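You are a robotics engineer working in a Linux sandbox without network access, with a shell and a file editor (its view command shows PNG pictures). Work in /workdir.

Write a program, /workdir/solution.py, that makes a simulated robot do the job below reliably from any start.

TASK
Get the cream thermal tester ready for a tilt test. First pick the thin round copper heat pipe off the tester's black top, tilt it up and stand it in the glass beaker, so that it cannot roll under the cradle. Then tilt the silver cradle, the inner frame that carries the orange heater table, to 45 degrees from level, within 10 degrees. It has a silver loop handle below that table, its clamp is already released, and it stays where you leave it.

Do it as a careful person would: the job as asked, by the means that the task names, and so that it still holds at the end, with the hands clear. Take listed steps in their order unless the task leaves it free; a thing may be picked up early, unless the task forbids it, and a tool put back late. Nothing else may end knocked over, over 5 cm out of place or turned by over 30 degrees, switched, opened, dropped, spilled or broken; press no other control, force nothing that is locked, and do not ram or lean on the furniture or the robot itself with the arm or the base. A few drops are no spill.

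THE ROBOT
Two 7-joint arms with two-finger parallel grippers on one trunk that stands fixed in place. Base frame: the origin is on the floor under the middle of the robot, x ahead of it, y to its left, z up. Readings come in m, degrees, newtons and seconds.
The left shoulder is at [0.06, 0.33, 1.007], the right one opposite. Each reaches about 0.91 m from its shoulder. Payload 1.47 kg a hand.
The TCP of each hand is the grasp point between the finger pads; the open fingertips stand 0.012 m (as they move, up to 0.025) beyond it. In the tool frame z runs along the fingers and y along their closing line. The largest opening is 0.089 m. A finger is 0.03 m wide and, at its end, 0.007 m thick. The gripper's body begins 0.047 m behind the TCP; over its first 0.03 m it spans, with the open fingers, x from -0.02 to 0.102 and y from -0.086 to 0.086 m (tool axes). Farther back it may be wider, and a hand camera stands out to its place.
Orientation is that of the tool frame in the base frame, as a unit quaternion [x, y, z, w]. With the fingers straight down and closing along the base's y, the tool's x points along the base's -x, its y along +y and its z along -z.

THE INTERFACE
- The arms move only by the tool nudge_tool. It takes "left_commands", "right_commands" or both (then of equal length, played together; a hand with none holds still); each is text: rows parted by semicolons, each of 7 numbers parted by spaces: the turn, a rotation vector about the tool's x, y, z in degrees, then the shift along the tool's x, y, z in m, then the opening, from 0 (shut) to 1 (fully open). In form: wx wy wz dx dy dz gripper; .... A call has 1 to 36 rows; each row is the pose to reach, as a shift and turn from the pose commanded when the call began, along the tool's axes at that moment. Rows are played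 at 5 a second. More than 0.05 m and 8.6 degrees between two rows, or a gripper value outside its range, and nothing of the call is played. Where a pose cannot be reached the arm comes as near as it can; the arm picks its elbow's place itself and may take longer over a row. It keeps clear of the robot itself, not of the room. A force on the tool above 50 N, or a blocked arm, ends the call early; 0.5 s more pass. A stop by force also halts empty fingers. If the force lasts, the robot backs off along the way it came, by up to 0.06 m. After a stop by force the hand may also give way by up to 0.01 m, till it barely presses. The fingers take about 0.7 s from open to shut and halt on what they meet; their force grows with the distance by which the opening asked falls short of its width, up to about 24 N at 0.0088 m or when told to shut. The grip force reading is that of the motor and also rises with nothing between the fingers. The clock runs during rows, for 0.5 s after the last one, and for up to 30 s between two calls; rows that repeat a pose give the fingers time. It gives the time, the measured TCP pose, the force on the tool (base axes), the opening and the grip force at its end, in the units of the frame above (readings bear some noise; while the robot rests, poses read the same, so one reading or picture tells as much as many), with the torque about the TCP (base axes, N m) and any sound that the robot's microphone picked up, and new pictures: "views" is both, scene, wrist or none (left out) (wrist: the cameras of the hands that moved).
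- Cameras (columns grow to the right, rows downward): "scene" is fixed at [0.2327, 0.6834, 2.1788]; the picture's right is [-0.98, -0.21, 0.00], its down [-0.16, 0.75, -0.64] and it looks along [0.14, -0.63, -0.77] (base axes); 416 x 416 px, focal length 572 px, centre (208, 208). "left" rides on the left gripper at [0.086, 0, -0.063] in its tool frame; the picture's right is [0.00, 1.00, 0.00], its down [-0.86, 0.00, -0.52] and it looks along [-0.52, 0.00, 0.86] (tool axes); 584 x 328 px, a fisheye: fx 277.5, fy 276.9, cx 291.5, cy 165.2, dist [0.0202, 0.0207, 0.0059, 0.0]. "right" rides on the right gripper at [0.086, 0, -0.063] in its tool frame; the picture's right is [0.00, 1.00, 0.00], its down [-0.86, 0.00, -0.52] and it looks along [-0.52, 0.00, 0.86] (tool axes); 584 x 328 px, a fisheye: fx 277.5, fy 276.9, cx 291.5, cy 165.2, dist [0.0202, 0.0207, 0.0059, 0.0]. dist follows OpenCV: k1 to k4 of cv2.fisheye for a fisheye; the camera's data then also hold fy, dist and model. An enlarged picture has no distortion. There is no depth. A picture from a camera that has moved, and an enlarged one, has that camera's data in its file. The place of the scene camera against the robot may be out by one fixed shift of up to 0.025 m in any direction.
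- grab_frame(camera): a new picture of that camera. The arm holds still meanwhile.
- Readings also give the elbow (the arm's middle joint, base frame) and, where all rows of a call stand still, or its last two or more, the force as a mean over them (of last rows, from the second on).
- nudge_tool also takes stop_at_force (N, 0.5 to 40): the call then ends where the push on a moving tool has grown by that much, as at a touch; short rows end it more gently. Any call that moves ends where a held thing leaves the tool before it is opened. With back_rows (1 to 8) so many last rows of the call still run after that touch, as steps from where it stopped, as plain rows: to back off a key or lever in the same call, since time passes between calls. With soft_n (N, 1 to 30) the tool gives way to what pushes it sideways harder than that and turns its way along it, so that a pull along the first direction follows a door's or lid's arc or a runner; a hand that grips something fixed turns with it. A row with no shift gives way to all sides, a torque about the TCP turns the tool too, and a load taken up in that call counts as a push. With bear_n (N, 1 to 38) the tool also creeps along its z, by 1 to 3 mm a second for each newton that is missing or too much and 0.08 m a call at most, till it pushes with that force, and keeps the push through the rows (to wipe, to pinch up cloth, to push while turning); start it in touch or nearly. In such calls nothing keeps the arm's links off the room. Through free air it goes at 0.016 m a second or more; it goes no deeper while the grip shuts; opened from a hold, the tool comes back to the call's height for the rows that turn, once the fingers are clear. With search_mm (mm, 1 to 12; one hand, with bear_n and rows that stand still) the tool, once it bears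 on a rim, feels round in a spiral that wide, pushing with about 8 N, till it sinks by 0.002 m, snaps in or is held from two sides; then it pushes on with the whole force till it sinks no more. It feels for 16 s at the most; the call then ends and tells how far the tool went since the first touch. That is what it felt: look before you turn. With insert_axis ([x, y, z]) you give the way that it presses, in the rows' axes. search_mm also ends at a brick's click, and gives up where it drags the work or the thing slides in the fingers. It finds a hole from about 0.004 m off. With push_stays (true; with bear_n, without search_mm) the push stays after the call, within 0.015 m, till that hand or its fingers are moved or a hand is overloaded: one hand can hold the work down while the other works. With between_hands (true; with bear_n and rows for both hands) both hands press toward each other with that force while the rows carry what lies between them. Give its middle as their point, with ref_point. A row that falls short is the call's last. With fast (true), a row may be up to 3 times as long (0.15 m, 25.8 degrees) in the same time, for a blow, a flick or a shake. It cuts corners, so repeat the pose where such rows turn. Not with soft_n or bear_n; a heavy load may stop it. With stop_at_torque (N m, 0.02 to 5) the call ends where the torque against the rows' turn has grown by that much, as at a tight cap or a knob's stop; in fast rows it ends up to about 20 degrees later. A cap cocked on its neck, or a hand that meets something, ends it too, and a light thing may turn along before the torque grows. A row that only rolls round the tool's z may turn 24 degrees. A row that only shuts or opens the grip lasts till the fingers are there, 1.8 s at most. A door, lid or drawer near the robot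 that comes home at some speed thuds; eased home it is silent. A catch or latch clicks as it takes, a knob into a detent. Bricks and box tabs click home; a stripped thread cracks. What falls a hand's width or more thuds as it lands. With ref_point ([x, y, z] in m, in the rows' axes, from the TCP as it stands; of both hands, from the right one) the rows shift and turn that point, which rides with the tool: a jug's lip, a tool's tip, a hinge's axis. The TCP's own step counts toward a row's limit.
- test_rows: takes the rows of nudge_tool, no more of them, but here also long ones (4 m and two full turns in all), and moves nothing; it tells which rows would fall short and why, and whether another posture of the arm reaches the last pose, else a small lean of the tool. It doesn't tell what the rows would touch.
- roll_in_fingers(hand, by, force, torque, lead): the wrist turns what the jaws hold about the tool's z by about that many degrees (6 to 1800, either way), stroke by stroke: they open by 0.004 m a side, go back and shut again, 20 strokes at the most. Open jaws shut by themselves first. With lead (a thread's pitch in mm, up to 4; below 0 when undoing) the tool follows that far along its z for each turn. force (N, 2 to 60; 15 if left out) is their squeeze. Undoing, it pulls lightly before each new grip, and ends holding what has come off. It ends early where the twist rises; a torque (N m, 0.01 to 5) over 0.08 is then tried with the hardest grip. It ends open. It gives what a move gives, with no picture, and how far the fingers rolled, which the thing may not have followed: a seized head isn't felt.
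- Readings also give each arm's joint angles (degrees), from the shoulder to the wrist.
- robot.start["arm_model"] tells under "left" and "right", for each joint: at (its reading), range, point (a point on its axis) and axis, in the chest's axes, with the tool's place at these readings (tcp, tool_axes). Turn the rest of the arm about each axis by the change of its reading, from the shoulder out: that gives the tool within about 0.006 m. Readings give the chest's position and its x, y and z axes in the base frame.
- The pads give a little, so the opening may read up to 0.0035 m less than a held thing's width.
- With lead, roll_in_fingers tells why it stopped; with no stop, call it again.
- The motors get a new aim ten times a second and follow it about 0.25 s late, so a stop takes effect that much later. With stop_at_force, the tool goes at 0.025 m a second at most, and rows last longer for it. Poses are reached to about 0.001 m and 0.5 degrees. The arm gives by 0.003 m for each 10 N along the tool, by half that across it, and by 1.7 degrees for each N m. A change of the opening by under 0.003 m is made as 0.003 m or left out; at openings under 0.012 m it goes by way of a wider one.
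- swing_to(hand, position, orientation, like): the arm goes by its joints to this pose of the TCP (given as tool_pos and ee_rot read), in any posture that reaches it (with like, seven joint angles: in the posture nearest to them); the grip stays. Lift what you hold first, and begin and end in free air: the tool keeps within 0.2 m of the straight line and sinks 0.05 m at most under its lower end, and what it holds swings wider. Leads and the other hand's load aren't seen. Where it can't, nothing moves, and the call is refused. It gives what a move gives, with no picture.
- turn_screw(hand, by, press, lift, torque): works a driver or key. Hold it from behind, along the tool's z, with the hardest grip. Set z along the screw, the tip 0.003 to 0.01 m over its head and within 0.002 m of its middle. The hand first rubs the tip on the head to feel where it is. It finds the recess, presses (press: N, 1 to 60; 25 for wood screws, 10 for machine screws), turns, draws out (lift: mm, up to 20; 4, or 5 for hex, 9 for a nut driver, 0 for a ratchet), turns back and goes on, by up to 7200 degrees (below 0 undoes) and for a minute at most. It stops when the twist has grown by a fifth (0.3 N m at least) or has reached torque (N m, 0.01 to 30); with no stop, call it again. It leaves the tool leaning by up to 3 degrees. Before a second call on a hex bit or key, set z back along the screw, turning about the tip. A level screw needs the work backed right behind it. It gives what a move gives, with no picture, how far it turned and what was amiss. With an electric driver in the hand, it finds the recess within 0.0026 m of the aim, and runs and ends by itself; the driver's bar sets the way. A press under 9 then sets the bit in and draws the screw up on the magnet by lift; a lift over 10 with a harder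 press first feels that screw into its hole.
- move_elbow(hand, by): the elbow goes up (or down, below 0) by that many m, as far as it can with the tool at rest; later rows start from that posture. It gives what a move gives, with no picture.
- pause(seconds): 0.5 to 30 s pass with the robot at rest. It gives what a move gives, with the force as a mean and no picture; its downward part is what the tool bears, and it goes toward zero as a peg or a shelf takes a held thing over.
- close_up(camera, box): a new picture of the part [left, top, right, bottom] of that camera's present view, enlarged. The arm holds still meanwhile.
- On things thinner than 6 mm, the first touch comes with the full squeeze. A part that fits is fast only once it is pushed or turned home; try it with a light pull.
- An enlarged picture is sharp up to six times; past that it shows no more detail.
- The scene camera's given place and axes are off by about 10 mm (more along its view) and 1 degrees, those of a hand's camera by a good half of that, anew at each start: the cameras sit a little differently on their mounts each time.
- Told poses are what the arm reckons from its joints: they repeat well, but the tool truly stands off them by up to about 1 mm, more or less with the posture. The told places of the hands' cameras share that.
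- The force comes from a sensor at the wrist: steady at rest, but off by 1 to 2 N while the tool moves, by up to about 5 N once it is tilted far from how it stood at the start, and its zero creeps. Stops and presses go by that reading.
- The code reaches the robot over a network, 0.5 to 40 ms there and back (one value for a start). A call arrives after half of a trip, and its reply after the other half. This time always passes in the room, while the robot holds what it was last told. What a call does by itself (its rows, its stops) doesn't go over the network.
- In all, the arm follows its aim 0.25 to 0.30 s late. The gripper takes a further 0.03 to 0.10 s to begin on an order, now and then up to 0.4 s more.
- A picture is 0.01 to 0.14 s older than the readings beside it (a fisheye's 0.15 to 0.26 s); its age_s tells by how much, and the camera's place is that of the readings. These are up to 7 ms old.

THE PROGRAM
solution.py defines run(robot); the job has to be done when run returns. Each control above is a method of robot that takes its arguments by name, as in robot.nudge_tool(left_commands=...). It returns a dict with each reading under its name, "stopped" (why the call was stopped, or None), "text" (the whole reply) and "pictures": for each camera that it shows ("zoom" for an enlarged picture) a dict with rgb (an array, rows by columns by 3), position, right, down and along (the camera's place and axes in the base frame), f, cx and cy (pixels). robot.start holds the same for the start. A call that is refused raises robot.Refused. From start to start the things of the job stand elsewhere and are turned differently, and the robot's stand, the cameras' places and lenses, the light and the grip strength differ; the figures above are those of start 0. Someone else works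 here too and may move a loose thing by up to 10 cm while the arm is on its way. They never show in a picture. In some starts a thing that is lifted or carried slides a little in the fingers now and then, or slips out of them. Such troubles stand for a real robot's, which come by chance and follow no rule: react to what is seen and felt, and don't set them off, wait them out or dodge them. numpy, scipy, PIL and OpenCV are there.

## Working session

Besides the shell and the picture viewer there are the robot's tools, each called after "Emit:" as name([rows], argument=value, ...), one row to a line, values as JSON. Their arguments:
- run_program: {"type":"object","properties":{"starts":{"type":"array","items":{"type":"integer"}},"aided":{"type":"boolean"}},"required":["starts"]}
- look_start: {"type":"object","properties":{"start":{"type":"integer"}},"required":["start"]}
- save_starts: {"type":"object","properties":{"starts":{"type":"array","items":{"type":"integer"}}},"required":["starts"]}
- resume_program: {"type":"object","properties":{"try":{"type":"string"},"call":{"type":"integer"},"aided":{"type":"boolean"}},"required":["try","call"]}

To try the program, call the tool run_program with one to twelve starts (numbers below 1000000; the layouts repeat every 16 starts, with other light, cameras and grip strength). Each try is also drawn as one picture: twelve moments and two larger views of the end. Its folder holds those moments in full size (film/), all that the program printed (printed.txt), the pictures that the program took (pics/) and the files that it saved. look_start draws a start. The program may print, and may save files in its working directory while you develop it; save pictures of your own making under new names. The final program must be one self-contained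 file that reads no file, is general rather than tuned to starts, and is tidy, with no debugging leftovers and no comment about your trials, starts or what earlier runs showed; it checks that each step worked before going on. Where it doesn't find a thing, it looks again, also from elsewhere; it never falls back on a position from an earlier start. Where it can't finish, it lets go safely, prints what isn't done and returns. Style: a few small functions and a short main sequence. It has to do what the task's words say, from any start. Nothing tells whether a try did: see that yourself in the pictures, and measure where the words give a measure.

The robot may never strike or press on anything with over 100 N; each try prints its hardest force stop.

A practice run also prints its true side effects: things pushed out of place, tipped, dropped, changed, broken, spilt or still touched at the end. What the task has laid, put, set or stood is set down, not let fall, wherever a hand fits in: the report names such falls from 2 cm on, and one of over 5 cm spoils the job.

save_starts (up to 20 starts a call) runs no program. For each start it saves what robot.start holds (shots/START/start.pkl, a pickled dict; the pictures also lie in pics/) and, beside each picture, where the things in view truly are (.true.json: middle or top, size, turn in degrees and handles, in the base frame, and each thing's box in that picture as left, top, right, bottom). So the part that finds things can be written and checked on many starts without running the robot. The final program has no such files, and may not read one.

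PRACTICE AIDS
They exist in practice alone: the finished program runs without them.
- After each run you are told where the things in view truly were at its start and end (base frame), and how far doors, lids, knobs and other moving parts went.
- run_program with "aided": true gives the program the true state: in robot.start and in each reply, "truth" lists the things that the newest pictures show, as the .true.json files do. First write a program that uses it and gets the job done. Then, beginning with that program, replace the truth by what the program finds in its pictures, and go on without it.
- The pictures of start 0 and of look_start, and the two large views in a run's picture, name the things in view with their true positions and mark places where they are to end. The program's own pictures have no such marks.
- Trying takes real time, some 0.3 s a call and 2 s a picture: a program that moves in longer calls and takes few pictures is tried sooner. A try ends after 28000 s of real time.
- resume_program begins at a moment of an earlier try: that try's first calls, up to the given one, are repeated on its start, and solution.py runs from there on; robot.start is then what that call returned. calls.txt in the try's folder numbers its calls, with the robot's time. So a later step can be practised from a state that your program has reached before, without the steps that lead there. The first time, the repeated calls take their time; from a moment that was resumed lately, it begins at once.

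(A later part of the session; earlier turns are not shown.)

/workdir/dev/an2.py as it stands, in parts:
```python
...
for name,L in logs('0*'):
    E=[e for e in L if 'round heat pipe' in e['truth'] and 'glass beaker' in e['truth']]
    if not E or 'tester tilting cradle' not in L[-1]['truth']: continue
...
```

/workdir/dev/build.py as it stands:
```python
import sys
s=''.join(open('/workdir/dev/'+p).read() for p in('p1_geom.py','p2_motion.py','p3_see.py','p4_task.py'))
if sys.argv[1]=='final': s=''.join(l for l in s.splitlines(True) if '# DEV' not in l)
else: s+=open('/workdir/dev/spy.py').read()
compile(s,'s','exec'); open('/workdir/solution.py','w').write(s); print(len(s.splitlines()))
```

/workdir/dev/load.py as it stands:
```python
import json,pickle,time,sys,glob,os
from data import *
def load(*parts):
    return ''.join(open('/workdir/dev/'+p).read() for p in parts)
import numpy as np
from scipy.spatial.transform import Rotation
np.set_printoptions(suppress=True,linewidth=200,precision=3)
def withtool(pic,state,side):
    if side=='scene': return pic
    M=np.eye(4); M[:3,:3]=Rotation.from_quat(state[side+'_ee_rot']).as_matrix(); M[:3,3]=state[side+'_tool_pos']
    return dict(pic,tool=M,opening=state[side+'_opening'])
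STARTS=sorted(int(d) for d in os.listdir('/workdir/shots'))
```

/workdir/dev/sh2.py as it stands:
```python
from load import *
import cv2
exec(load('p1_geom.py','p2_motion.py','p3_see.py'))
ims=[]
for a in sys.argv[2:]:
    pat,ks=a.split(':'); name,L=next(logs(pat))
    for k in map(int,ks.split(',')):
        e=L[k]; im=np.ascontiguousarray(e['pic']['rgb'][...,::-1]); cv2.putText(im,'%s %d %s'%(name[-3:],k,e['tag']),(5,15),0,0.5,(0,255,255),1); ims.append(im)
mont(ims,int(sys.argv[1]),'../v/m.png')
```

View /workdir/v/m.png

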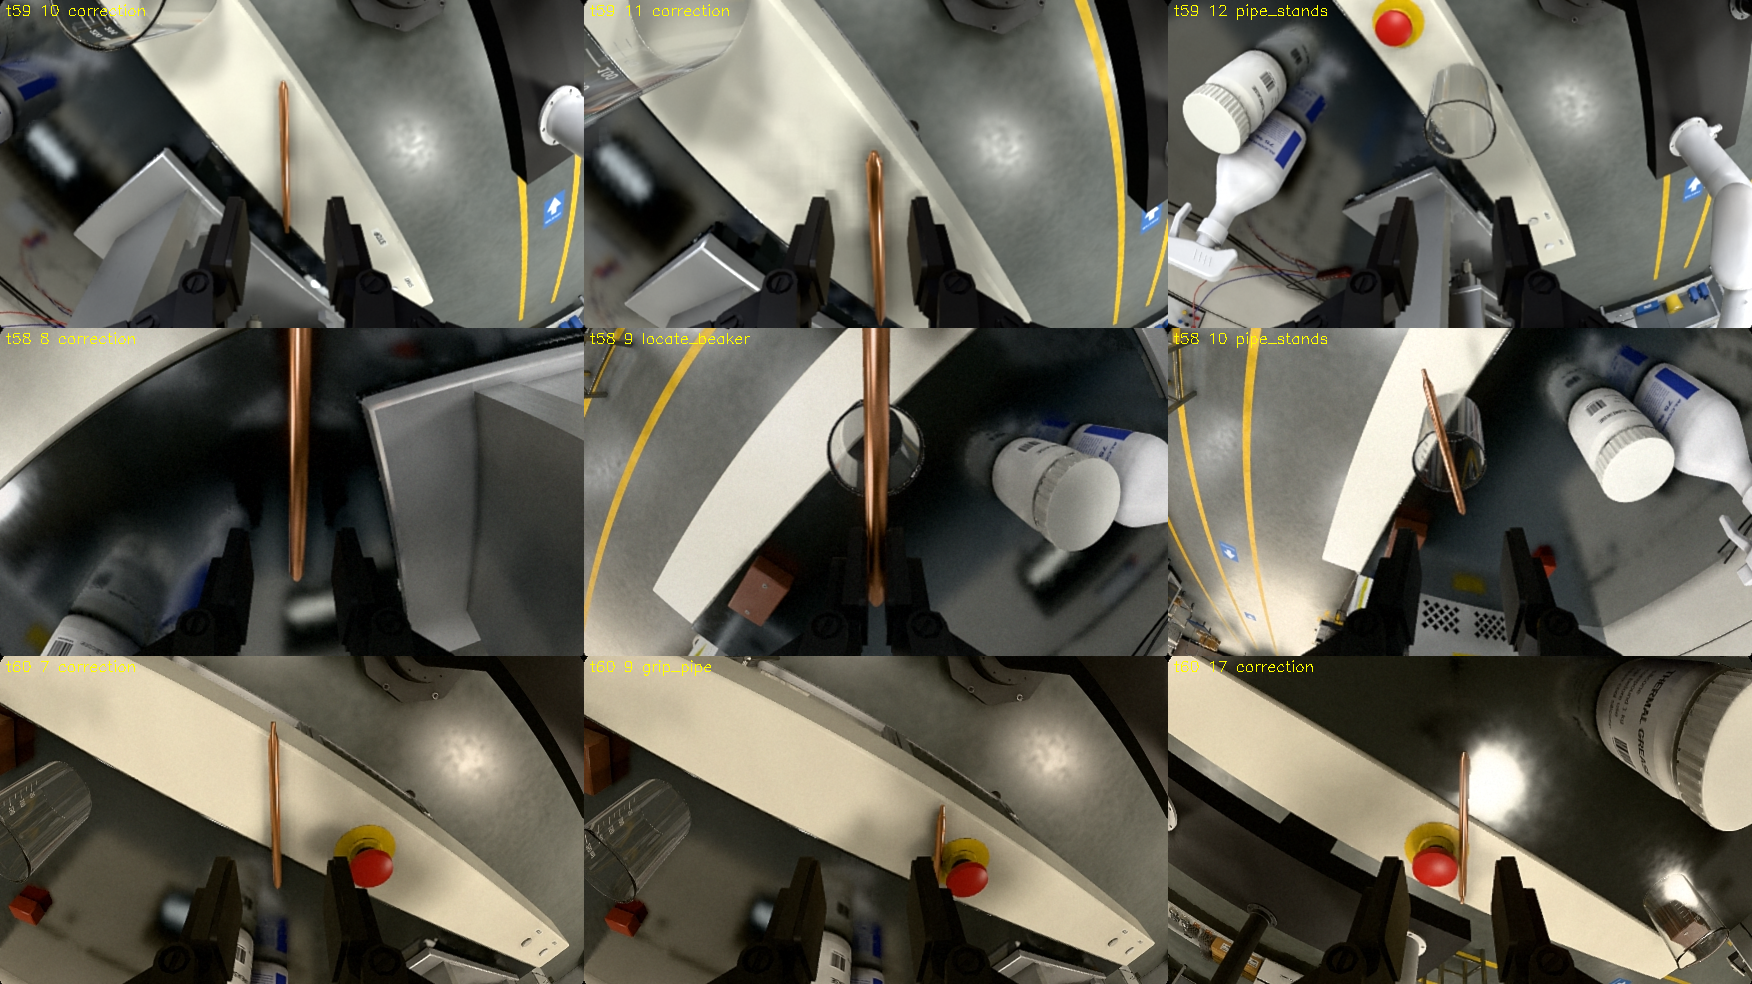

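```bash
cd /workdir/runs; f(){ echo "== $1"; grep -v -E "^tilt|^clutter|^ \[|^stands" 017_start$1/trace.txt | sed -E 's/nudge_tool stopped in//; s/\(right hand\): //; s/round heat pipe/pipe/; s/(\.[0-9]{3})[0-9]+/\1/g; s/the force on the tool changed.*/F/' | awk '/^  pic/{printf "[%s/%s] ",$2,$3; next}{print}' | cut -c1-150 ; }; f 53 | head -38; f 51 | grep -a beaker.\\[; f 60 | grep -a "beaker \[  *0.5[56]"; cd ../dev; python3 sh2.py 3 017_start60:21,22,23,39,6,31 017_start53:9 017_start51:9 017_start52:8
```

```text
== 53
[8/3] [10/4] [12/5] [14/6] beaker [ 0.463  -0.110  1.006 ] 0.597 0.002
pipe [ 0.514  -0.329  0.915 ] 0.528
[16/7] pipe [ 0.509 -0.329  0.915 ] 0.513
[18/8] pipe [ 0.506 -0.331   0.915 ] 0.537
  stop 20 grip_pipe  row 14 F
grip 0.007 -0.001 [-0.6 -0.1  3.9] 0.464
  MOVED 23 carry_to_beaker pipe [0.514, -0.333, 0.916] -> [0.517, -0.331, 1.031] -7.0 -8.0 2
  MOVED 24 locate_beaker pipe [0.517, -0.331, 1.031] -> [0.49, -0.112, 1.112] -8.0 0.0 11
[25/9] beaker [ 0.464 -0.109   1.006 ] 0.393 0.002
  MOVED 26 carry_to_beaker pipe [0.49, -0.112, 1.112] -> [0.518, -0.33, 1.033] 0.0 -8.0 3
Once more, as the beaker is not in sight
  MOVED 27 let_go pipe [0.518, -0.33, 1.033] -> [0.517, -0.33, 0.926] -8.0 -8.0 3
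  MOVED 28 let_go pipe [0.517, -0.33, 0.926] -> [0.519, -0.33, 0.916] -8.0 -8.0 2
  stop 28 let_go  row 6 F
[33/10] [36/11] [39/12] [43/13] [45/14] [47/15] [49/16] beaker [ 0.463 -0.112   1.006 ] 0.654 0.005
pipe [ 0.521  -0.331  0.915 ] 0.626
[55/17] pipe [ 0.52   -0.329  0.915 ] 0.695
[57/18] pipe [ 0.520 -0.331  0.915 ] 0.617
  stop 59 grip_pipe  row 14 F
grip 0.007 -0.001 [-0.5 -0.7  3.9] -0.333
  MOVED 62 carry_to_beaker pipe [0.519, -0.332, 0.916] -> [0.518, -0.328, 0.916] -9.0 -9.0 45
  stop 62 carry_to_beaker  row 5 the held thing left the tool; the commanded pose is now the measured 
Once more, as the pipe left the fingers
[66/19] [69/20] [72/21] [77/22] [79/23] [81/24] [83/25] beaker [ 0.465 -0.112  1.006] 0.673 0.008
pipe [ 0.523 -0.325  0.915 ] 0.479
[88/26] pipe [ 0.520 -0.328  0.915 ] 0.696
[90/27] pipe [ 0.520 -0.329  0.915 ] 0.631
  stop 92 grip_pipe  row 13 F
grip 0.007 -0.002 [-0.9 -0.1  4.6] -0.228
  MOVED 95 carry_to_beaker pipe [0.518, -0.33, 0.916] -> [0.517, -0.328, 1.033] -10.0 -10.0 45
  MOVED 96 locate_beaker pipe [0.517, -0.328, 1.033] -> [0.481, -0.219, 1.046] -10.0 -17.0 39
  MOVED 97 locate_beaker pipe [0.481, -0.219, 1.046] -> [0.52, -0.184, 1.075] -17.0 -41.0 41
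[98/28] beaker [ 0.466 -0.109   1.006 ] 0.557 0.003
  MOVED 99 lower_into_beaker pipe [0.52, -0.184, 1.075] -> [0.457, -0.092, 1.13] -41.0 -35.0 50
  MOVED 100 lower_into_beaker pipe [0.457, -0.092, 1.13] -> [0.46, -0.085, 1.12] -35.0 -76.0 78
  MOVED 101 lower_into_beaker pipe [0.46, -0.085, 1.12] -> [0.464, -0.098, 1.018] -76.0 -75.0 78
  MOVED 102 lower_into_beaker pipe [0.464, -0.098, 1.018] -> [0.464, -0.098, 0.994] -75.0 -76.0 78
[9/3] [11/4] [13/5] [15/6] beaker [ 0.57  -0.4    1.006] 0.533 0.003
[28/9] beaker [ 0.558 -0.442  1.006] 0.305 0.043
[39/10] [43/11] [48/12] [52/13] [54/14] [56/15] [58/16] beaker [ 0.572 -0.402  1.006 ] 0.571 0.003
[73/19] beaker [ 0.572 -0.404  1.006 ] 0.611 0.001
[8/3] [10/4] [12/5] [14/6] beaker [ 0.569 -0.48    1.006 ] 0.704 0.009
[26/10] [29/11] [34/12] [38/13] [40/14] [42/15] [44/16] beaker [ 0.567 -0.479  1.006 ] 0.716 0.008
[83/28] [85/29] [87/30] [89/31] beaker [ 0.563 -0.482  1.006 ] 0.635 0.009
[97/33] [100/34] [104/35] [107/36] [110/37] [112/38] [114/39] beaker [ 0.565 -0.479  1.006 ] 0.436 0.006
[124/43] [126/44] [128/45] [130/46] beaker [ 0.565 -0.479  1.006 ] 0.417 0.006
[140/50] [142/51] [144/52] [146/53] beaker [ 0.564 -0.478  1.006 ] 0.461 0.002
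[148/54] beaker [ 0.566 -0.477  1.006 ] 0.450 0.002
[152/55] [154/56] [156/57] [158/58] beaker [ 0.563 -0.479  1.006 ] 0.429 0.005
[162/60] beaker [ 0.562 -0.474  1.006 ] 0.339 0.173
[179/67] beaker [ 0.562 -0.474  1.006 ] 0.350 0.174
[182/68] beaker [ 0.558  -0.221  1.006 ] 0.388 0.061
[186/69] [188/70] [190/71] [192/72] beaker [ 0.565 -0.479   1.006 ] 0.462 0.005
[194/73] beaker [ 0.567  -0.477  1.006 ] 0.449 0.002
[203/77] [205/78] [207/79] [209/80] beaker [ 0.565 -0.479  1.006 ] 0.434 0.006
[219/84] [222/85] [224/86] [226/87] beaker [ 0.565 -0.479   1.006 ] 0.428 0.006
[230/89] beaker [ 0.567  -0.222  1.006 ] 0.400 0.057
[244/95] beaker [ 0.562 -0.474  1.006 ] 0.340 0.176
[251/98] [254/99] [256/100] [258/101] beaker [ 0.565 -0.478   1.006 ] 0.496 0.004
[260/102] beaker [ 0.567 -0.478  1.006] 0.421 0.001
[263/103] beaker [ 0.562 -0.221  1.006 ] 0.392 0.061
```

View /workdir/v/m.png

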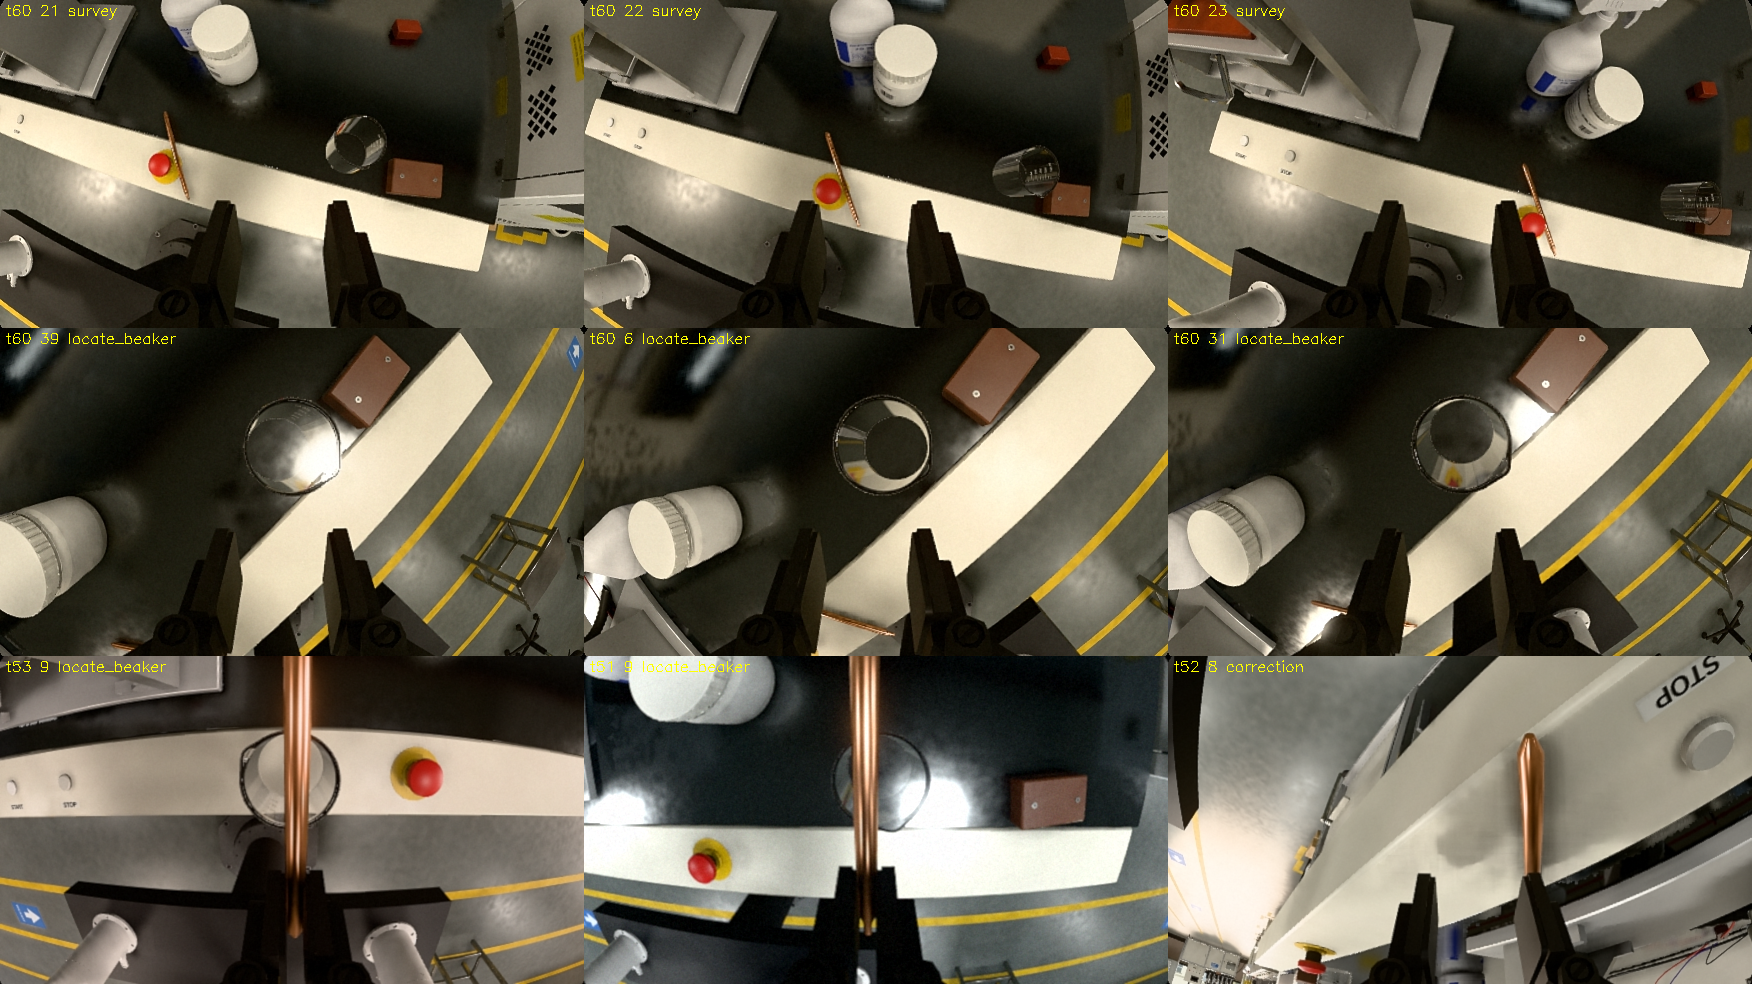

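```bash
cd /workdir/dev; wc -l p*.py build.py; cat p1_geom.py p2_motion.py
```

```text
   88 p1_geom.py
  268 p2_motion.py
  165 p3_see.py
  350 p4_task.py
    5 build.py
  876 total
"""Stand the heat pipe in the beaker, then tilt the tester's cradle to 45 degrees."""
from itertools import islice, product

import cv2
import numpy as np
from scipy import ndimage
from scipy.signal import fftconvolve
from scipy.sparse.csgraph import dijkstra
from scipy.spatial.distance import cdist
from scipy.spatial.transform import Rotation

RNG = np.random.default_rng(0)
X, Y, Z = np.eye(3)

# The tester's frame: origin on its top under the cradle's middle, x to its back, y along the tilt axis.
TOP_HEIGHT = 0.911
PIVOT = np.array([0, 0, 0.369])
HANDLE = np.array([-0.123, 0.005, 0.227])
STOP_BUTTON = np.array([-0.162, -0.405, 0.024])
STRIP_EDGE = -0.119
WORK_AREA, TALLEST = ((-0.24, 0.32), (-0.9, 0.1)), 0.25
CABINET = ((-0.23, -0.95, -0.9), (0.6, 0.24, 0))
FITTINGS = [((-0.085, -0.2, 0), (0.13, 0.2, 0.016)),               # base plate
            ((-0.075, -0.168, 0), (0.075, 0.22, 0.45)),            # uprights and clamp
            ((-0.18, -0.425, 0), (-0.144, -0.385, 0.03)),          # emergency stop
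            ((-0.25, -1.5, -0.9), (0.6, -0.93, 0.4))]              # chiller
CRADLE_BOXES = [((-0.085, -0.14, 0.25), (0.085, 0.14, 0.68)),      # frame and ram
                ((-0.12, -0.09, 0.36), (-0.085, 0.08, 0.41)),      # hoses
                ((-0.087, -0.075, 0.14), (0.085, 0.12, 0.25)),     # lower frame
                ((-0.02, 0, 0.03), (0.02, 0.05, 0.14))]            # lifting screw
HANDLE_BOX = ((-0.13, -0.055, 0.218), (-0.085, 0.062, 0.265))
PIPE_LENGTH, PIPE_RADIUS = 0.16, 0.004
BEAKER_RADIUS, BEAKER_HEIGHT = 0.0355, 0.095

# The robot: its stand as boxes in the base frame, a hand as balls (x, y, z, radius) in the tool frame.
STAND_BOXES = [((-0.16, -0.5, 0), (0.19, 0.5, 0.74)), ((-0.125, -0.04, 0.7), (-0.045, 0.04, 1.55)),
               ((-0.14, -0.14, 1.5), (0.01, 0.14, 1.62))]
HAND_BALLS = [(0, 0.013, 0.002, 0.015), (0, -0.013, 0.002, 0.015), (0, 0.017, -0.028, 0.02), (0, -0.017, -0.028, 0.02),
              (0, 0.048, -0.058, 0.022), (0, -0.048, -0.058, 0.022), (0, 0.02, -0.072, 0.03),
              (0, -0.02, -0.072, 0.03), (0, 0.022, -0.105, 0.036), (0, -0.022, -0.105, 0.036),
              (0, 0.013, -0.14, 0.04), (0, -0.013, -0.14, 0.04), (0, 0, -0.178, 0.05),
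              (0.095, 0, -0.08, 0.024), (0.062, 0, -0.105, 0.016), (-0.042, 0, -0.1, 0.028)]
FINGER_REACH = 0.025
OPEN, EMPTY = 0.4, 0.003
# Grasps of the pipe: lengths from its end, leans, turns. Only upright fingertips hold it firmly enough to carry it.
STUB = 0.03
LEANING_GRASPS = (0.017, STUB, 0.055, 0.08), (0, 10, -10, 20, -20, 30, -30, 45, -45, 60, -60), (0, 15, -15, 28, -28)
GOAL_TILT = 45


class Failed(Exception):
    """A step could not be done."""


# ---------------------------------------------------------------- geometry

def unit(v):
    return v / np.linalg.norm(v, axis=-1, keepdims=True)


def frame(x, z, origin):
    """The pose at origin with this z axis, and its x axis as near to x as that allows."""
    z = unit(np.asarray(z, float))
    y = unit(np.cross(z, x))
    return np.vstack([np.c_[np.cross(y, z), y, z, origin], [0, 0, 0, 1]])


def shift(v):
    return frame(X, Z, v)


def turn(axis, degrees, about=(0, 0, 0)):
    r = Rotation.from_rotvec(np.radians(degrees) * axis).as_matrix()
    return frame(r[:, 0], r[:, 2], about - r @ about)


def apply(pose, points):
    return np.asarray(points) @ pose[:3, :3].T + pose[:3, 3]


def heading(degrees):
    a = np.radians(degrees)
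    return np.stack([np.cos(a), np.sin(a), 0 * a], -1)


HAND_CAMERA = frame(Y, (-0.517, 0, 0.856), (0.086, 0, -0.063))


# ---------------------------------------------------------------- arms and obstacles

class Arm:
    """One arm's kinematics, with its body as balls. Joint angles are in radians, one posture a row."""

    def __init__(self, start, side):
        model = start["arm_model"][side]
        chest = frame(start["chest axes"][0], start["chest axes"][2], start["chest position"])
        self.side, self.grip = side, OPEN
        self.zero = np.radians(model["at"])
        self.low, self.high = np.radians(model["range"]).T + [[0.15], [-0.15]]
        self.high[3] = min(self.high[3], np.radians(155))
        self.points = p = apply(chest, model["point"])
        self.axes = a = unit(np.array(model["axis"])) @ chest[:3, :3].T
        self.rest = chest @ frame(model["tool_axes"][0], model["tool_axes"][2], model["tcp"])
        self.twists = np.zeros((7, 4, 4))
        self.twists[:, :3, :3] = np.cross(np.eye(3), a[:, None])
        self.twists[:, :3, 3] = np.cross(p, a)
        upper = unit(p[2] - p[0])
        root = p[4] + a[4] * ((p[3] - p[4]) @ a[4])
        fore = unit(p[4] - root)
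        links = [(0, p[0] - 0.2 * Z, p[0], 0.065, 3), (2, p[0] + 0.1 * upper, p[2], 0.06, 4),
                 (1, p[0] + 0.075 * a[1], p[0] + 0.075 * a[1] + 0.12 * upper, 0.06, 2),
                 (3, p[3], root + 0.1 * fore, 0.06, 2),
                 (3, p[3] - 0.075 * a[3], root + 0.07 * fore - 0.06 * a[3], 0.055, 2),
                 (4, root + 0.15 * fore, p[4] - 0.13 * fore, 0.05, 2),
                 (4, p[4] - 0.12 * fore - 0.05 * a[5], p[4] - 0.07 * a[5], 0.048, 3),
                 (5, p[4], p[6] - 0.06 * self.rest[:3, 2], 0.052, 3)]
        self.body = np.array([(k, *c, r) for k, u, v, r, n in links for c in np.linspace(u, v, n)])
        self.carry([])
        self.read(start)

    def read(self, reply):
        self.q = np.radians(reply[self.side + "_joint angles"])
        r = Rotation.from_quat(reply[self.side + "_ee_rot"]).as_matrix()
        self.tool = frame(r[:, 0], r[:, 2], reply[self.side + "_tool_pos"])
        self.opening, self.force = reply[self.side + "_opening"], np.array(reply[self.side + "_ft_force"])

    def own(self, picture):
        """The picture of this hand's camera, with what is needed to tell where the fingers are in it."""
        return dict(picture, tool=self.tool, opening=self.opening)

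    def carry(self, balls):
        """Count these balls, given in the tool frame, as part of the hand."""
        hand, self.loaded = np.array(HAND_BALLS + list(balls)), len(balls) > 0
        balls = np.r_[self.body, np.c_[np.full(len(hand), 6), apply(self.rest, hand[:, :3]), hand[:, 3]]]
        self.link, self.centres, self.radii = balls[:, 0].astype(int), balls[:, 1:4], balls[:, 4]

    def links(self, q):
        d = (np.atleast_2d(q) - self.zero)[..., None, None]
        poses = np.eye(4) + np.sin(d) * self.twists + (1 - np.cos(d)) * (self.twists @ self.twists)
        for k in range(1, 7):
            poses[:, k] = poses[:, k - 1] @ poses[:, k]
        return poses

    def tools(self, q):
        return self.links(q)[:, 6] @ self.rest

    def balls(self, q):
        poses = self.links(q)[:, self.link]
        return np.einsum("nkij,kj->nki", poses[..., :3, :3], self.centres) + poses[..., :3, 3]

    def solve(self, goals, q, rounds):
        """The postures near q that reach the goals, and which of them do."""
        for _ in range(rounds):
            poses = self.links(q)
            tool = poses[:, 6] @ self.rest
            spin = Rotation.from_matrix(goals[:, :3, :3] @ tool[:, :3, :3].transpose(0, 2, 1)).as_rotvec()
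            error = np.c_[goals[:, :3, 3] - tool[:, :3, 3], 0.3 * spin]
            axes = np.einsum("nkij,kj->nki", poses[..., :3, :3], self.axes)
            points = np.einsum("nkij,kj->nki", poses[..., :3, :3], self.points) + poses[..., :3, 3]
            jac = np.concatenate([np.cross(axes, tool[:, None, :3, 3] - points), 0.3 * axes], 2)
            step = (jac @ np.linalg.solve(jac.transpose(0, 2, 1) @ jac + 2e-4 * np.eye(6), error[..., None]))[..., 0]
            q = np.clip(q + step / np.maximum(1, 2 * np.abs(step).max(1, keepdims=True)), self.low, self.high)
        return q, np.linalg.norm(error, axis=1) < 5e-4


def box_gap(points, pose, boxes):
    """Distance from each point to the nearest of the boxes, which are given in that frame."""
    low, high = np.array(boxes).transpose(1, 0, 2)
    local = apply(np.linalg.inv(pose), points)[..., None, :]
    return np.linalg.norm(local - np.clip(local, low, high), axis=-1).min(-1)


def column_gap(points, columns):
    """Distance from each point to the nearest upright cylinder (x, y, radius, top)."""
    columns = np.reshape(columns, (-1, 4))
    aside = np.linalg.norm(points[..., None, :2] - columns[:, :2], axis=-1) - columns[:, 2]
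    above = points[..., None, 2] - columns[:, 3]
    return np.hypot(np.maximum(aside, 0), np.maximum(above, 0)).min(-1, initial=1.0)


class Cell:
    """The robot, what is known of the things around it, and moves that keep clear of them."""

    def __init__(self, robot):
        self.robot = robot
        self.arms = [Arm(robot.start, side) for side in ("left", "right")]
        self.tester = self.beaker = self.pipe = None
        self.clutter, self.unknown_height = np.zeros((0, 4)), TALLEST
        self.tilt, self.avoid_handle = 0.0, True

    def other(self, arm):
        return self.arms[arm is self.arms[0]]

    def cradle(self, tilt):
        return self.tester @ turn(Y, tilt, PIVOT)

    def fixed_gap(self, points, tilt=0.0):
        """Distance from points to the stand, the tester and all that may be on its top but the beaker."""
        gap = box_gap(points, np.eye(4), STAND_BOXES)
        if self.tester is not None:
            unknown = ((STRIP_EDGE, -0.9, 0), (0.3, -0.2, self.unknown_height))
            cradle = CRADLE_BOXES + [HANDLE_BOX] * self.avoid_handle
            gap = np.minimum.reduce([gap, box_gap(points, self.tester, [CABINET, unknown] + FITTINGS),
                                     box_gap(points, self.cradle(self.tilt + tilt), cradle)])
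        return np.minimum(gap, column_gap(points, self.clutter))

    def beaker_gap(self, points):
        return column_gap(points, [] if self.beaker is None else [(*self.beaker[:2], BEAKER_RADIUS, self.beaker[2])])

    def hand_gaps(self, poses):
        """For each tool pose, the room around each ball of the hand."""
        hand = np.array(HAND_BALLS)
        balls = hand[:, :3] @ poses[..., :3, :3].swapaxes(-1, -2) + poses[..., None, :3, 3]
        return np.minimum(self.fixed_gap(balls), self.beaker_gap(balls)) - hand[:, 3]

    def crowding(self, points):
        """How closely a row of points on the top comes to the fittings, to the tall things and to the beaker."""
        gaps = [box_gap(points, self.tester, FITTINGS), column_gap(points, self.clutter), self.beaker_gap(points)]
        return np.maximum(0.02 - np.array(gaps), 0).sum(-1)

    def gaps(self, arm, q, tilt=0.0, entering=False):
        """For each posture, the room around each ball of the arm that can move. A load stays over the top."""
        balls, other = arm.balls(q), self.other(arm)
        gap, glass = self.fixed_gap(balls, tilt), self.beaker_gap(balls)
        if arm.loaded:
            load = np.s_[:, len(arm.body) + len(HAND_BALLS):]
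            inside = apply(np.linalg.inv(self.tester), balls[load])[..., 0] - CABINET[0][0] + 0.05
            glass[load] = np.minimum(inside, 1 if entering else glass[load])
        apart = cdist(balls.reshape(-1, 3), other.balls(other.q)[0]) - other.radii - 0.02
        gap = np.minimum.reduce([gap, glass, apart.min(1).reshape(gap.shape)])
        near, far = arm.link <= 2, arm.link >= 5
        folded = np.linalg.norm(balls[:, far, None] - balls[:, None, near], axis=-1) - arm.radii[near]
        gap[:, far] = np.minimum(gap[:, far], folded.min(2))
        return (gap - arm.radii)[:, arm.link > 1]

    def effort(self, arm, routes, q, tilts=None):
        """The cost of following each route (a row of tool poses) from its posture; infinite if that can't be done."""
        cost, live = np.zeros(len(routes)), np.arange(len(routes))
        for k in range(routes.shape[1]):
            if len(live):
                last = q
                q, good = arm.solve(routes[live, k], q, 8)
                gaps = self.gaps(arm, q, 0.0 if tilts is None else tilts[k], entering=k > 0)
                slack, jump = np.minimum(q - arm.low, arm.high - q), np.abs(q - last).max(1)
                cost[live] += 1500 * (np.maximum(0.05 - gaps, 0) ** 2).sum(1) + jump + 8 * (np.maximum(0.4 - slack, 0) ** 2).sum(1)
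                good &= (gaps.min(1) > 0.005) & (jump < 1.0)
                live, q = live[good], q[good]
        return np.where(np.isin(np.arange(len(routes)), live), cost / routes.shape[1], np.inf)

    def options(self, arm, routes, costs=0, tilts=None):
        """Ways to follow one of the routes, best first, as (cost, route, first posture)."""
        if len(routes) == 0:
            return []
        routes = np.asarray(routes)
        index = np.repeat(np.arange(len(routes)), np.clip(2400 // len(routes), 8, 100))
        seeds = RNG.uniform(arm.low, arm.high, (len(index), 7))
        seeds = arm.q + (seeds - arm.q) * RNG.uniform(0, 1, (len(index), 1))
        q, good = arm.solve(routes[index, 0], seeds, 30)
        good &= self.gaps(arm, q).min(1) > 0.015
        index, q = index[good], q[good]
        cost = ((costs + np.zeros(len(routes)))[index] + 0.25 * np.linalg.norm(q - arm.q, axis=1)
                + self.effort(arm, routes[index], q, tilts))
        return [(cost[k], routes[index[k]], q[k]) for k in np.argsort(cost) if cost[k] < np.inf]

    def find_way(self, arm, goal):
        """Postures that lead from the arm's present one to the goal, by a lazily checked road map; or None."""
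        def clear(a, b):
            return (self.gaps(arm, np.linspace(nodes[a], nodes[b], 3 + int(lengths[a, b] / 0.06))) >= margins).all()

        ends = self.gaps(arm, [arm.q, goal]).min(0)
        margins = np.minimum(np.maximum(ends - 0.025, ends.min() - 0.003), 0.03)
        nodes = arm.q + (goal - arm.q) * RNG.uniform(-0.1, 1.1, (900, 1))
        nodes = np.clip(nodes + RNG.normal(size=(900, 7)) * RNG.uniform(0.05, 1.0, (900, 1)), arm.low, arm.high)
        nodes = np.r_[[arm.q, goal], nodes[(self.gaps(arm, nodes) > margins + 0.01).all(1)][:300]]
        lengths = cdist(nodes, nodes)
        graph = lengths ** 2 + 0.3
        for _ in range(300):
            before = dijkstra(graph, indices=1, return_predecessors=True)[1]
            if before[0] < 0:
                break
            path = [0]
            while path[-1] != 1:
                path.append(before[path[-1]])
            blocked = [(a, b) for a, b in zip(path, path[1:]) if not clear(a, b)]
            if not blocked:
                way = []
                while len(path) > 1:
                    k = next(k for k in range(len(path) - 1, 0, -1) if clear(path[0], path[k]))
                    way.extend(np.linspace(nodes[path[0]], nodes[path[k]], 2 + int(lengths[path[0], path[k]] / 0.9))[1:])
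                    path = path[k:]
                return np.array(way)
            for a, b in blocked:
                graph[a, b] = graph[b, a] = 0
        return None

    def call(self, name, **arguments):
        reply = getattr(self.robot, name)(**arguments)
        for arm in self.arms:
            arm.read(reply)
        for arm in self.arms:
            if arm.loaded and arm.opening < EMPTY:
                arm.carry([])
                raise Failed("the pipe left the fingers")
        return reply

    def picture(self, arm):
        return arm.own(self.robot.grab_frame(camera=arm.side)["pictures"][arm.side])

    def swing(self, arm, way):
        """Follow the postures; True if the arm got through."""
        for q, tool in zip(way, arm.tools(way)):
            try:
                reply = self.call("swing_to", hand=arm.side, position=tool[:3, 3].tolist(), like=np.degrees(q).tolist(),
                                  orientation=Rotation.from_matrix(tool[:3, :3]).as_quat().tolist())
            except self.robot.Refused:
                return False
            if reply["stopped"]:
                return False
        return True

    def approach(self, arm, routes, costs=0, tilts=None):
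        """Bring the arm to the beginning of the best of the routes, and return that route."""
        tried = []
        for _ in range(8):
            fresh = ((route, q) for _, route, q in self.options(arm, routes, costs, tilts)
                     if all(np.linalg.norm(q - old) > 0.5 for old in tried))
            for route, q in islice(fresh, 1):
                tried.append(q)
                way = self.find_way(arm, q)
                if way is not None and self.swing(arm, way):
                    return route
        raise Failed("the %s arm finds no clear way" % arm.side)

    def move(self, arm, poses, step=0.02, **limits):
        """Take the tool through the poses along straight lines; True if it got to the last one."""
        path, last = [], arm.tool
        for pose in poses:
            spin = Rotation.from_matrix(last[:3, :3].T @ pose[:3, :3]).as_rotvec()
            way = pose[:3, 3] - last[:3, 3]
            count = 1 + int(max(np.linalg.norm(way) / step, np.linalg.norm(spin) / 0.1))
            path += [shift(way * k / count) @ last @ turn(spin, np.degrees(k / count)) for k in range(1, count + 1)]
            last = pose
        for k in range(0, len(path), 36):
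            rows = [np.r_[Rotation.from_matrix(p[:3, :3]).as_rotvec(degrees=True), p[:3, 3], arm.grip]
                    for p in np.linalg.inv(arm.tool) @ path[k:k + 36]]
            text = ";".join(" ".join("%.5f" % v for v in row) for row in rows)
            if self.call("nudge_tool", **{arm.side + "_commands": text}, **limits)["stopped"]:
                return False
        return np.linalg.norm(arm.tool[:3, 3] - last[:3, 3]) < 0.008

    def set_grip(self, arm, grip):
        arm.grip = grip
        arm.carry([])
        self.call("nudge_tool", **{arm.side + "_commands": ";".join(["0 0 0 0 0 0 %.3f" % grip] * 3)})
```

```bash
cd /workdir/dev; cat p3_see.py
```

```text
# ---------------------------------------------------------------- seeing

def project(picture, points):
    """The column and row at which a picture shows each point."""
    x, y, z = ((points - picture["position"]) @ picture[axis] for axis in ("right", "down", "along"))
    if picture.get("model") == "fisheye":
        r = np.hypot(x, y) + 1e-9
        angle = np.arctan2(r, z)
        scale = angle * np.polyval([*picture["dist"][::-1], 1], angle ** 2) / r
    else:
        scale = 1 / np.maximum(z, 1e-6)
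    return picture["cx"] + picture["f"] * x * scale, picture["cy"] + picture.get("fy", picture["f"]) * y * scale


def behind_fingers(picture, points):
    """Which points the fingers hide from the camera on their hand."""
    eye, half = HAND_CAMERA[:3, 3], picture["opening"] / 2
    x, y, z = np.moveaxis(apply(np.linalg.inv(picture["tool"]), points) - eye, -1, 0)
    tips = FINGER_REACH + 0.003 - 150 * half ** 3 - eye[2]
    near, far = ((eye[0] + side) / np.maximum(-x, 1e-6) for side in (-0.015, 0.015))
    far = np.minimum(far, tips / np.maximum(z, 1e-6))
    return (near < np.minimum(far, 1)) & (far * abs(y) > half - 0.004) & (near * abs(y) < half + 0.016 + 0.5 * (tips - near * z))


def colours(picture, points):
    """The logarithms of red, green and blue at the points; NaN where the picture does not show them."""
    column, row = (np.reshape(v, (-1, points.shape[-2])).astype(np.float32) for v in project(picture, points))
    image = np.log(picture["rgb"].astype(np.float32) + 40)
    values = cv2.remap(image, column, row, cv2.INTER_LINEAR, borderValue=(np.nan,) * 3).reshape(points.shape)
    if "tool" in picture:
        values[behind_fingers(picture, points)] = np.nan
    return np.moveaxis(values, -1, 0)


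def grid(pose, xs, ys, step):
    """Points over a rectangle in the x-y plane of the pose."""
    x, y = np.meshgrid(np.arange(*xs, step), np.arange(*ys, step), indexing="ij")
    return apply(pose, np.stack([x, y, 0 * x], -1))


def peaks(score, count, size):
    """Indices of the highest local maxima."""
    spots = np.argwhere(score == ndimage.maximum_filter(score, size))
    return [tuple(k) for k in spots[np.argsort(-score[tuple(spots.T)])[:count]]]


def climb(score, guess, steps):
    """The three numbers near the guess at which the score, a function of rows of them, is highest, and that score."""
    for scale in (1, 1, 0.5, 0.25):
        tries = guess + scale * np.array(steps) * list(product((0, -1, 1, -2, 2), repeat=3))
        values = score(tries)
        guess = tries[values.argmax()]
    return guess, values.max()


def tester_pose(x, y, yaw):
    """The tester's frame for its stop button at x, y."""
    return frame(heading(yaw), Z, (x, y, TOP_HEIGHT)) @ shift(-STOP_BUTTON * (X + Y))


def tester_fit(picture, places):
    """How well a picture shows the red stop button and the cream strip's edge for each place: two values up to 1."""
    def at(points):
        return colours(picture, np.array([apply(pose, points) for pose in poses]))

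    poses = [tester_pose(*place) for place in places]
    ring = heading(np.arange(0, 360, 15))
    cap, around = (at(STOP_BUTTON + radius * ring) for radius in (0.016, 0.026))
    red = np.clip(cap[0] - cap[1], 0, 1) - np.clip(around[0] - around[1], 0, 1)
    edge = np.linspace((STRIP_EDGE, -0.9, 0), (STRIP_EDGE, 0.2, 0), 110)
    step = sum(np.clip(at(edge - d * X)[1] - at(edge + d * X)[1], -0.7, 0.7) for d in (0.002, 0.005, 0.01)) / 2.1
    return np.nan_to_num(red).mean(1), np.nan_to_num(step).sum(1) / np.maximum(np.isfinite(step).sum(1), 60)


def find_tester(pictures):
    """The tester's frame, or None if no picture shows its stop button and strip."""
    points = grid(shift((TOP_HEIGHT + STOP_BUTTON[2]) * Z), (0.1, 1.1), (-1.0, 0.8), 0.003)
    best, guess = 0.25, None
    for picture in pictures:
        r, g, _ = np.nan_to_num(colours(picture, points))
        red = np.clip(r - g, 0, 1)
        for spot in peaks(ndimage.gaussian_filter(red, 3) - ndimage.gaussian_filter(red, 8), 6, 15):
            places = [(*points[spot][:2], yaw) for yaw in range(-90, 91)]
            fit = np.minimum(*tester_fit(picture, places))
            if fit.max() > best:
                best, guess = fit.max(), places[fit.argmax()]
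    if guess is None:
        return None
    place, _ = climb(lambda places: sum(sum(tester_fit(picture, places)) for picture in pictures), guess, (0.004, 0.004, 0.6))
    return tester_pose(*place)


def pipe_fit(picture, ends, nearness=0):
    """How well a picture shows a copper line between each pair of ends: up to 0.7, and 0 where it is hidden."""
    points = np.linspace(ends[:, 0], ends[:, 1], 48, axis=1)
    rays = points - picture["position"]
    across = unit(np.cross((ends[:, 1] - ends[:, 0])[:, None], rays))
    left, *middle, right = (-np.diff(colours(picture, points + d * across), axis=0)
                            for d in (-0.01, -0.0025, 0, 0.0025, 0.01))
    tint = (np.mean(middle, 0) + np.max(middle, 0)) / 2
    red, yellow = tint - np.fmax(left, right)
    copper = np.minimum.reduce([red, tint[0], 2 * red - yellow + 0.05, 3 * yellow - red + 0.1]) - 0.025
    evidence = np.nan_to_num(np.tanh(np.maximum(copper, 0) / 0.07) - 0.3)
    return (evidence / np.linalg.norm(rays, axis=-1) ** nearness).mean(1)


def find_pipe(picture, plane, xs, ys):
    """The ends of the pipe if it lies within a rectangle of the plane, and how well they fit the picture."""
    def ends(places):
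        half = PIPE_LENGTH / 2 * heading(places[:, 2])
        return apply(plane, (places * (X + Y))[:, None] + np.stack([-half, half], 1))

    spots = grid(np.eye(4), xs, ys, 0.002)
    red = np.subtract(*colours(picture, apply(plane, spots))[:2])
    red = np.nan_to_num(red, nan=1)
    thin = ndimage.gaussian_filter(red - ndimage.grey_opening(red, 9), 1)
    places = np.array([(*spots[k][:2], a) for k in peaks(thin, 200, 5) for a in range(0, 180, 3)])
    place, _ = climb(lambda p: pipe_fit(picture, ends(p)), places[pipe_fit(picture, ends(places)).argmax()],
                     (0.003, 0.003, 1.5))
    slid = ends(place + np.outer(np.arange(-0.06, 0.06, 0.002), heading(place[2])))
    best = slid[pipe_fit(picture, slid, nearness=2).argmax()]
    return best, pipe_fit(picture, best[None])[0]


def ring_fit(picture, points, radius):
    """For each point of a level grid, how well the picture's edges follow a circle around it: up to 1."""
    step = np.linalg.norm(points[0, 1] - points[0, 0])
    grey = colours(picture, points).mean(0)
    along, across = np.nan_to_num(np.gradient(ndimage.gaussian_filter(grey, 0.7)))
    edges = (along + 1j * across) ** 2
    edges /= np.abs(edges) + 0.02 ** 2
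    offsets = np.arange(-int(radius / step) - 4, int(radius / step) + 5) * step
    spokes = offsets[:, None] + 1j * offsets
    ring = np.exp(-((np.abs(spokes) - radius) / 0.0025) ** 2)
    return fftconvolve(edges, ring * np.exp(-2j * np.angle(spokes)) / ring.sum(), "same").real


def beaker_fit(picture, rims):
    """For each point of a level grid, how well the picture shows the beaker's rim there and its floor below: up to 1."""
    floor = ring_fit(picture, rims - (BEAKER_HEIGHT - 0.004) * Z, BEAKER_RADIUS - 0.0045)
    return (2 * ring_fit(picture, rims, BEAKER_RADIUS - 0.002) + ndimage.maximum_filter(floor, 5)) / 3


def find_clutter(pictures, tester):
    """Columns (x, y, radius, top) around the pale, tall things that stand on the black top."""
    ground = grid(tester, (STRIP_EDGE, 0.3), (-0.9, -0.2), 0.005)
    strip = grid(tester, (STRIP_EDGE - 0.06, STRIP_EDGE - 0.02), (-0.9, 0.2), 0.02)
    heights, votes = np.arange(0, TALLEST, 0.01), []
    for picture in pictures:
        dark, light = (np.nanmedian(colours(picture, points).max(0)) for points in (ground, strip))
        points = ground[:, :, None] + np.outer(heights, Z)
        points[:, :, 0] += 0.058 * unit((picture["position"] - ground) * (X + Y))
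        values = colours(picture, points)
        solid = values.max(0) + 0.4 * np.ptp(values, axis=0)
        votes.append(np.nan_to_num(np.clip(5 * (solid - dark) / (light - dark) - 2, -1, 1)))
    votes = np.sum(votes, 0) / np.maximum(np.count_nonzero(votes, 0), 2)
    standing = ndimage.gaussian_filter(0.7 * votes[..., 1:11].mean(2) - 0.3 * votes[..., 0], 2.5, mode="constant")
    columns = []
    for k in peaks(standing, 4, 15):
        if standing[k] > 0.55:
            axis = votes[np.linalg.norm(ground - ground[k], axis=-1) < 0.012].mean(0)
            columns.append((*ground[k][:2], 0.045, TOP_HEIGHT + heights[11:][axis[11:] < -0.3].min(initial=TALLEST)))
    return np.reshape(columns, (-1, 4))
```

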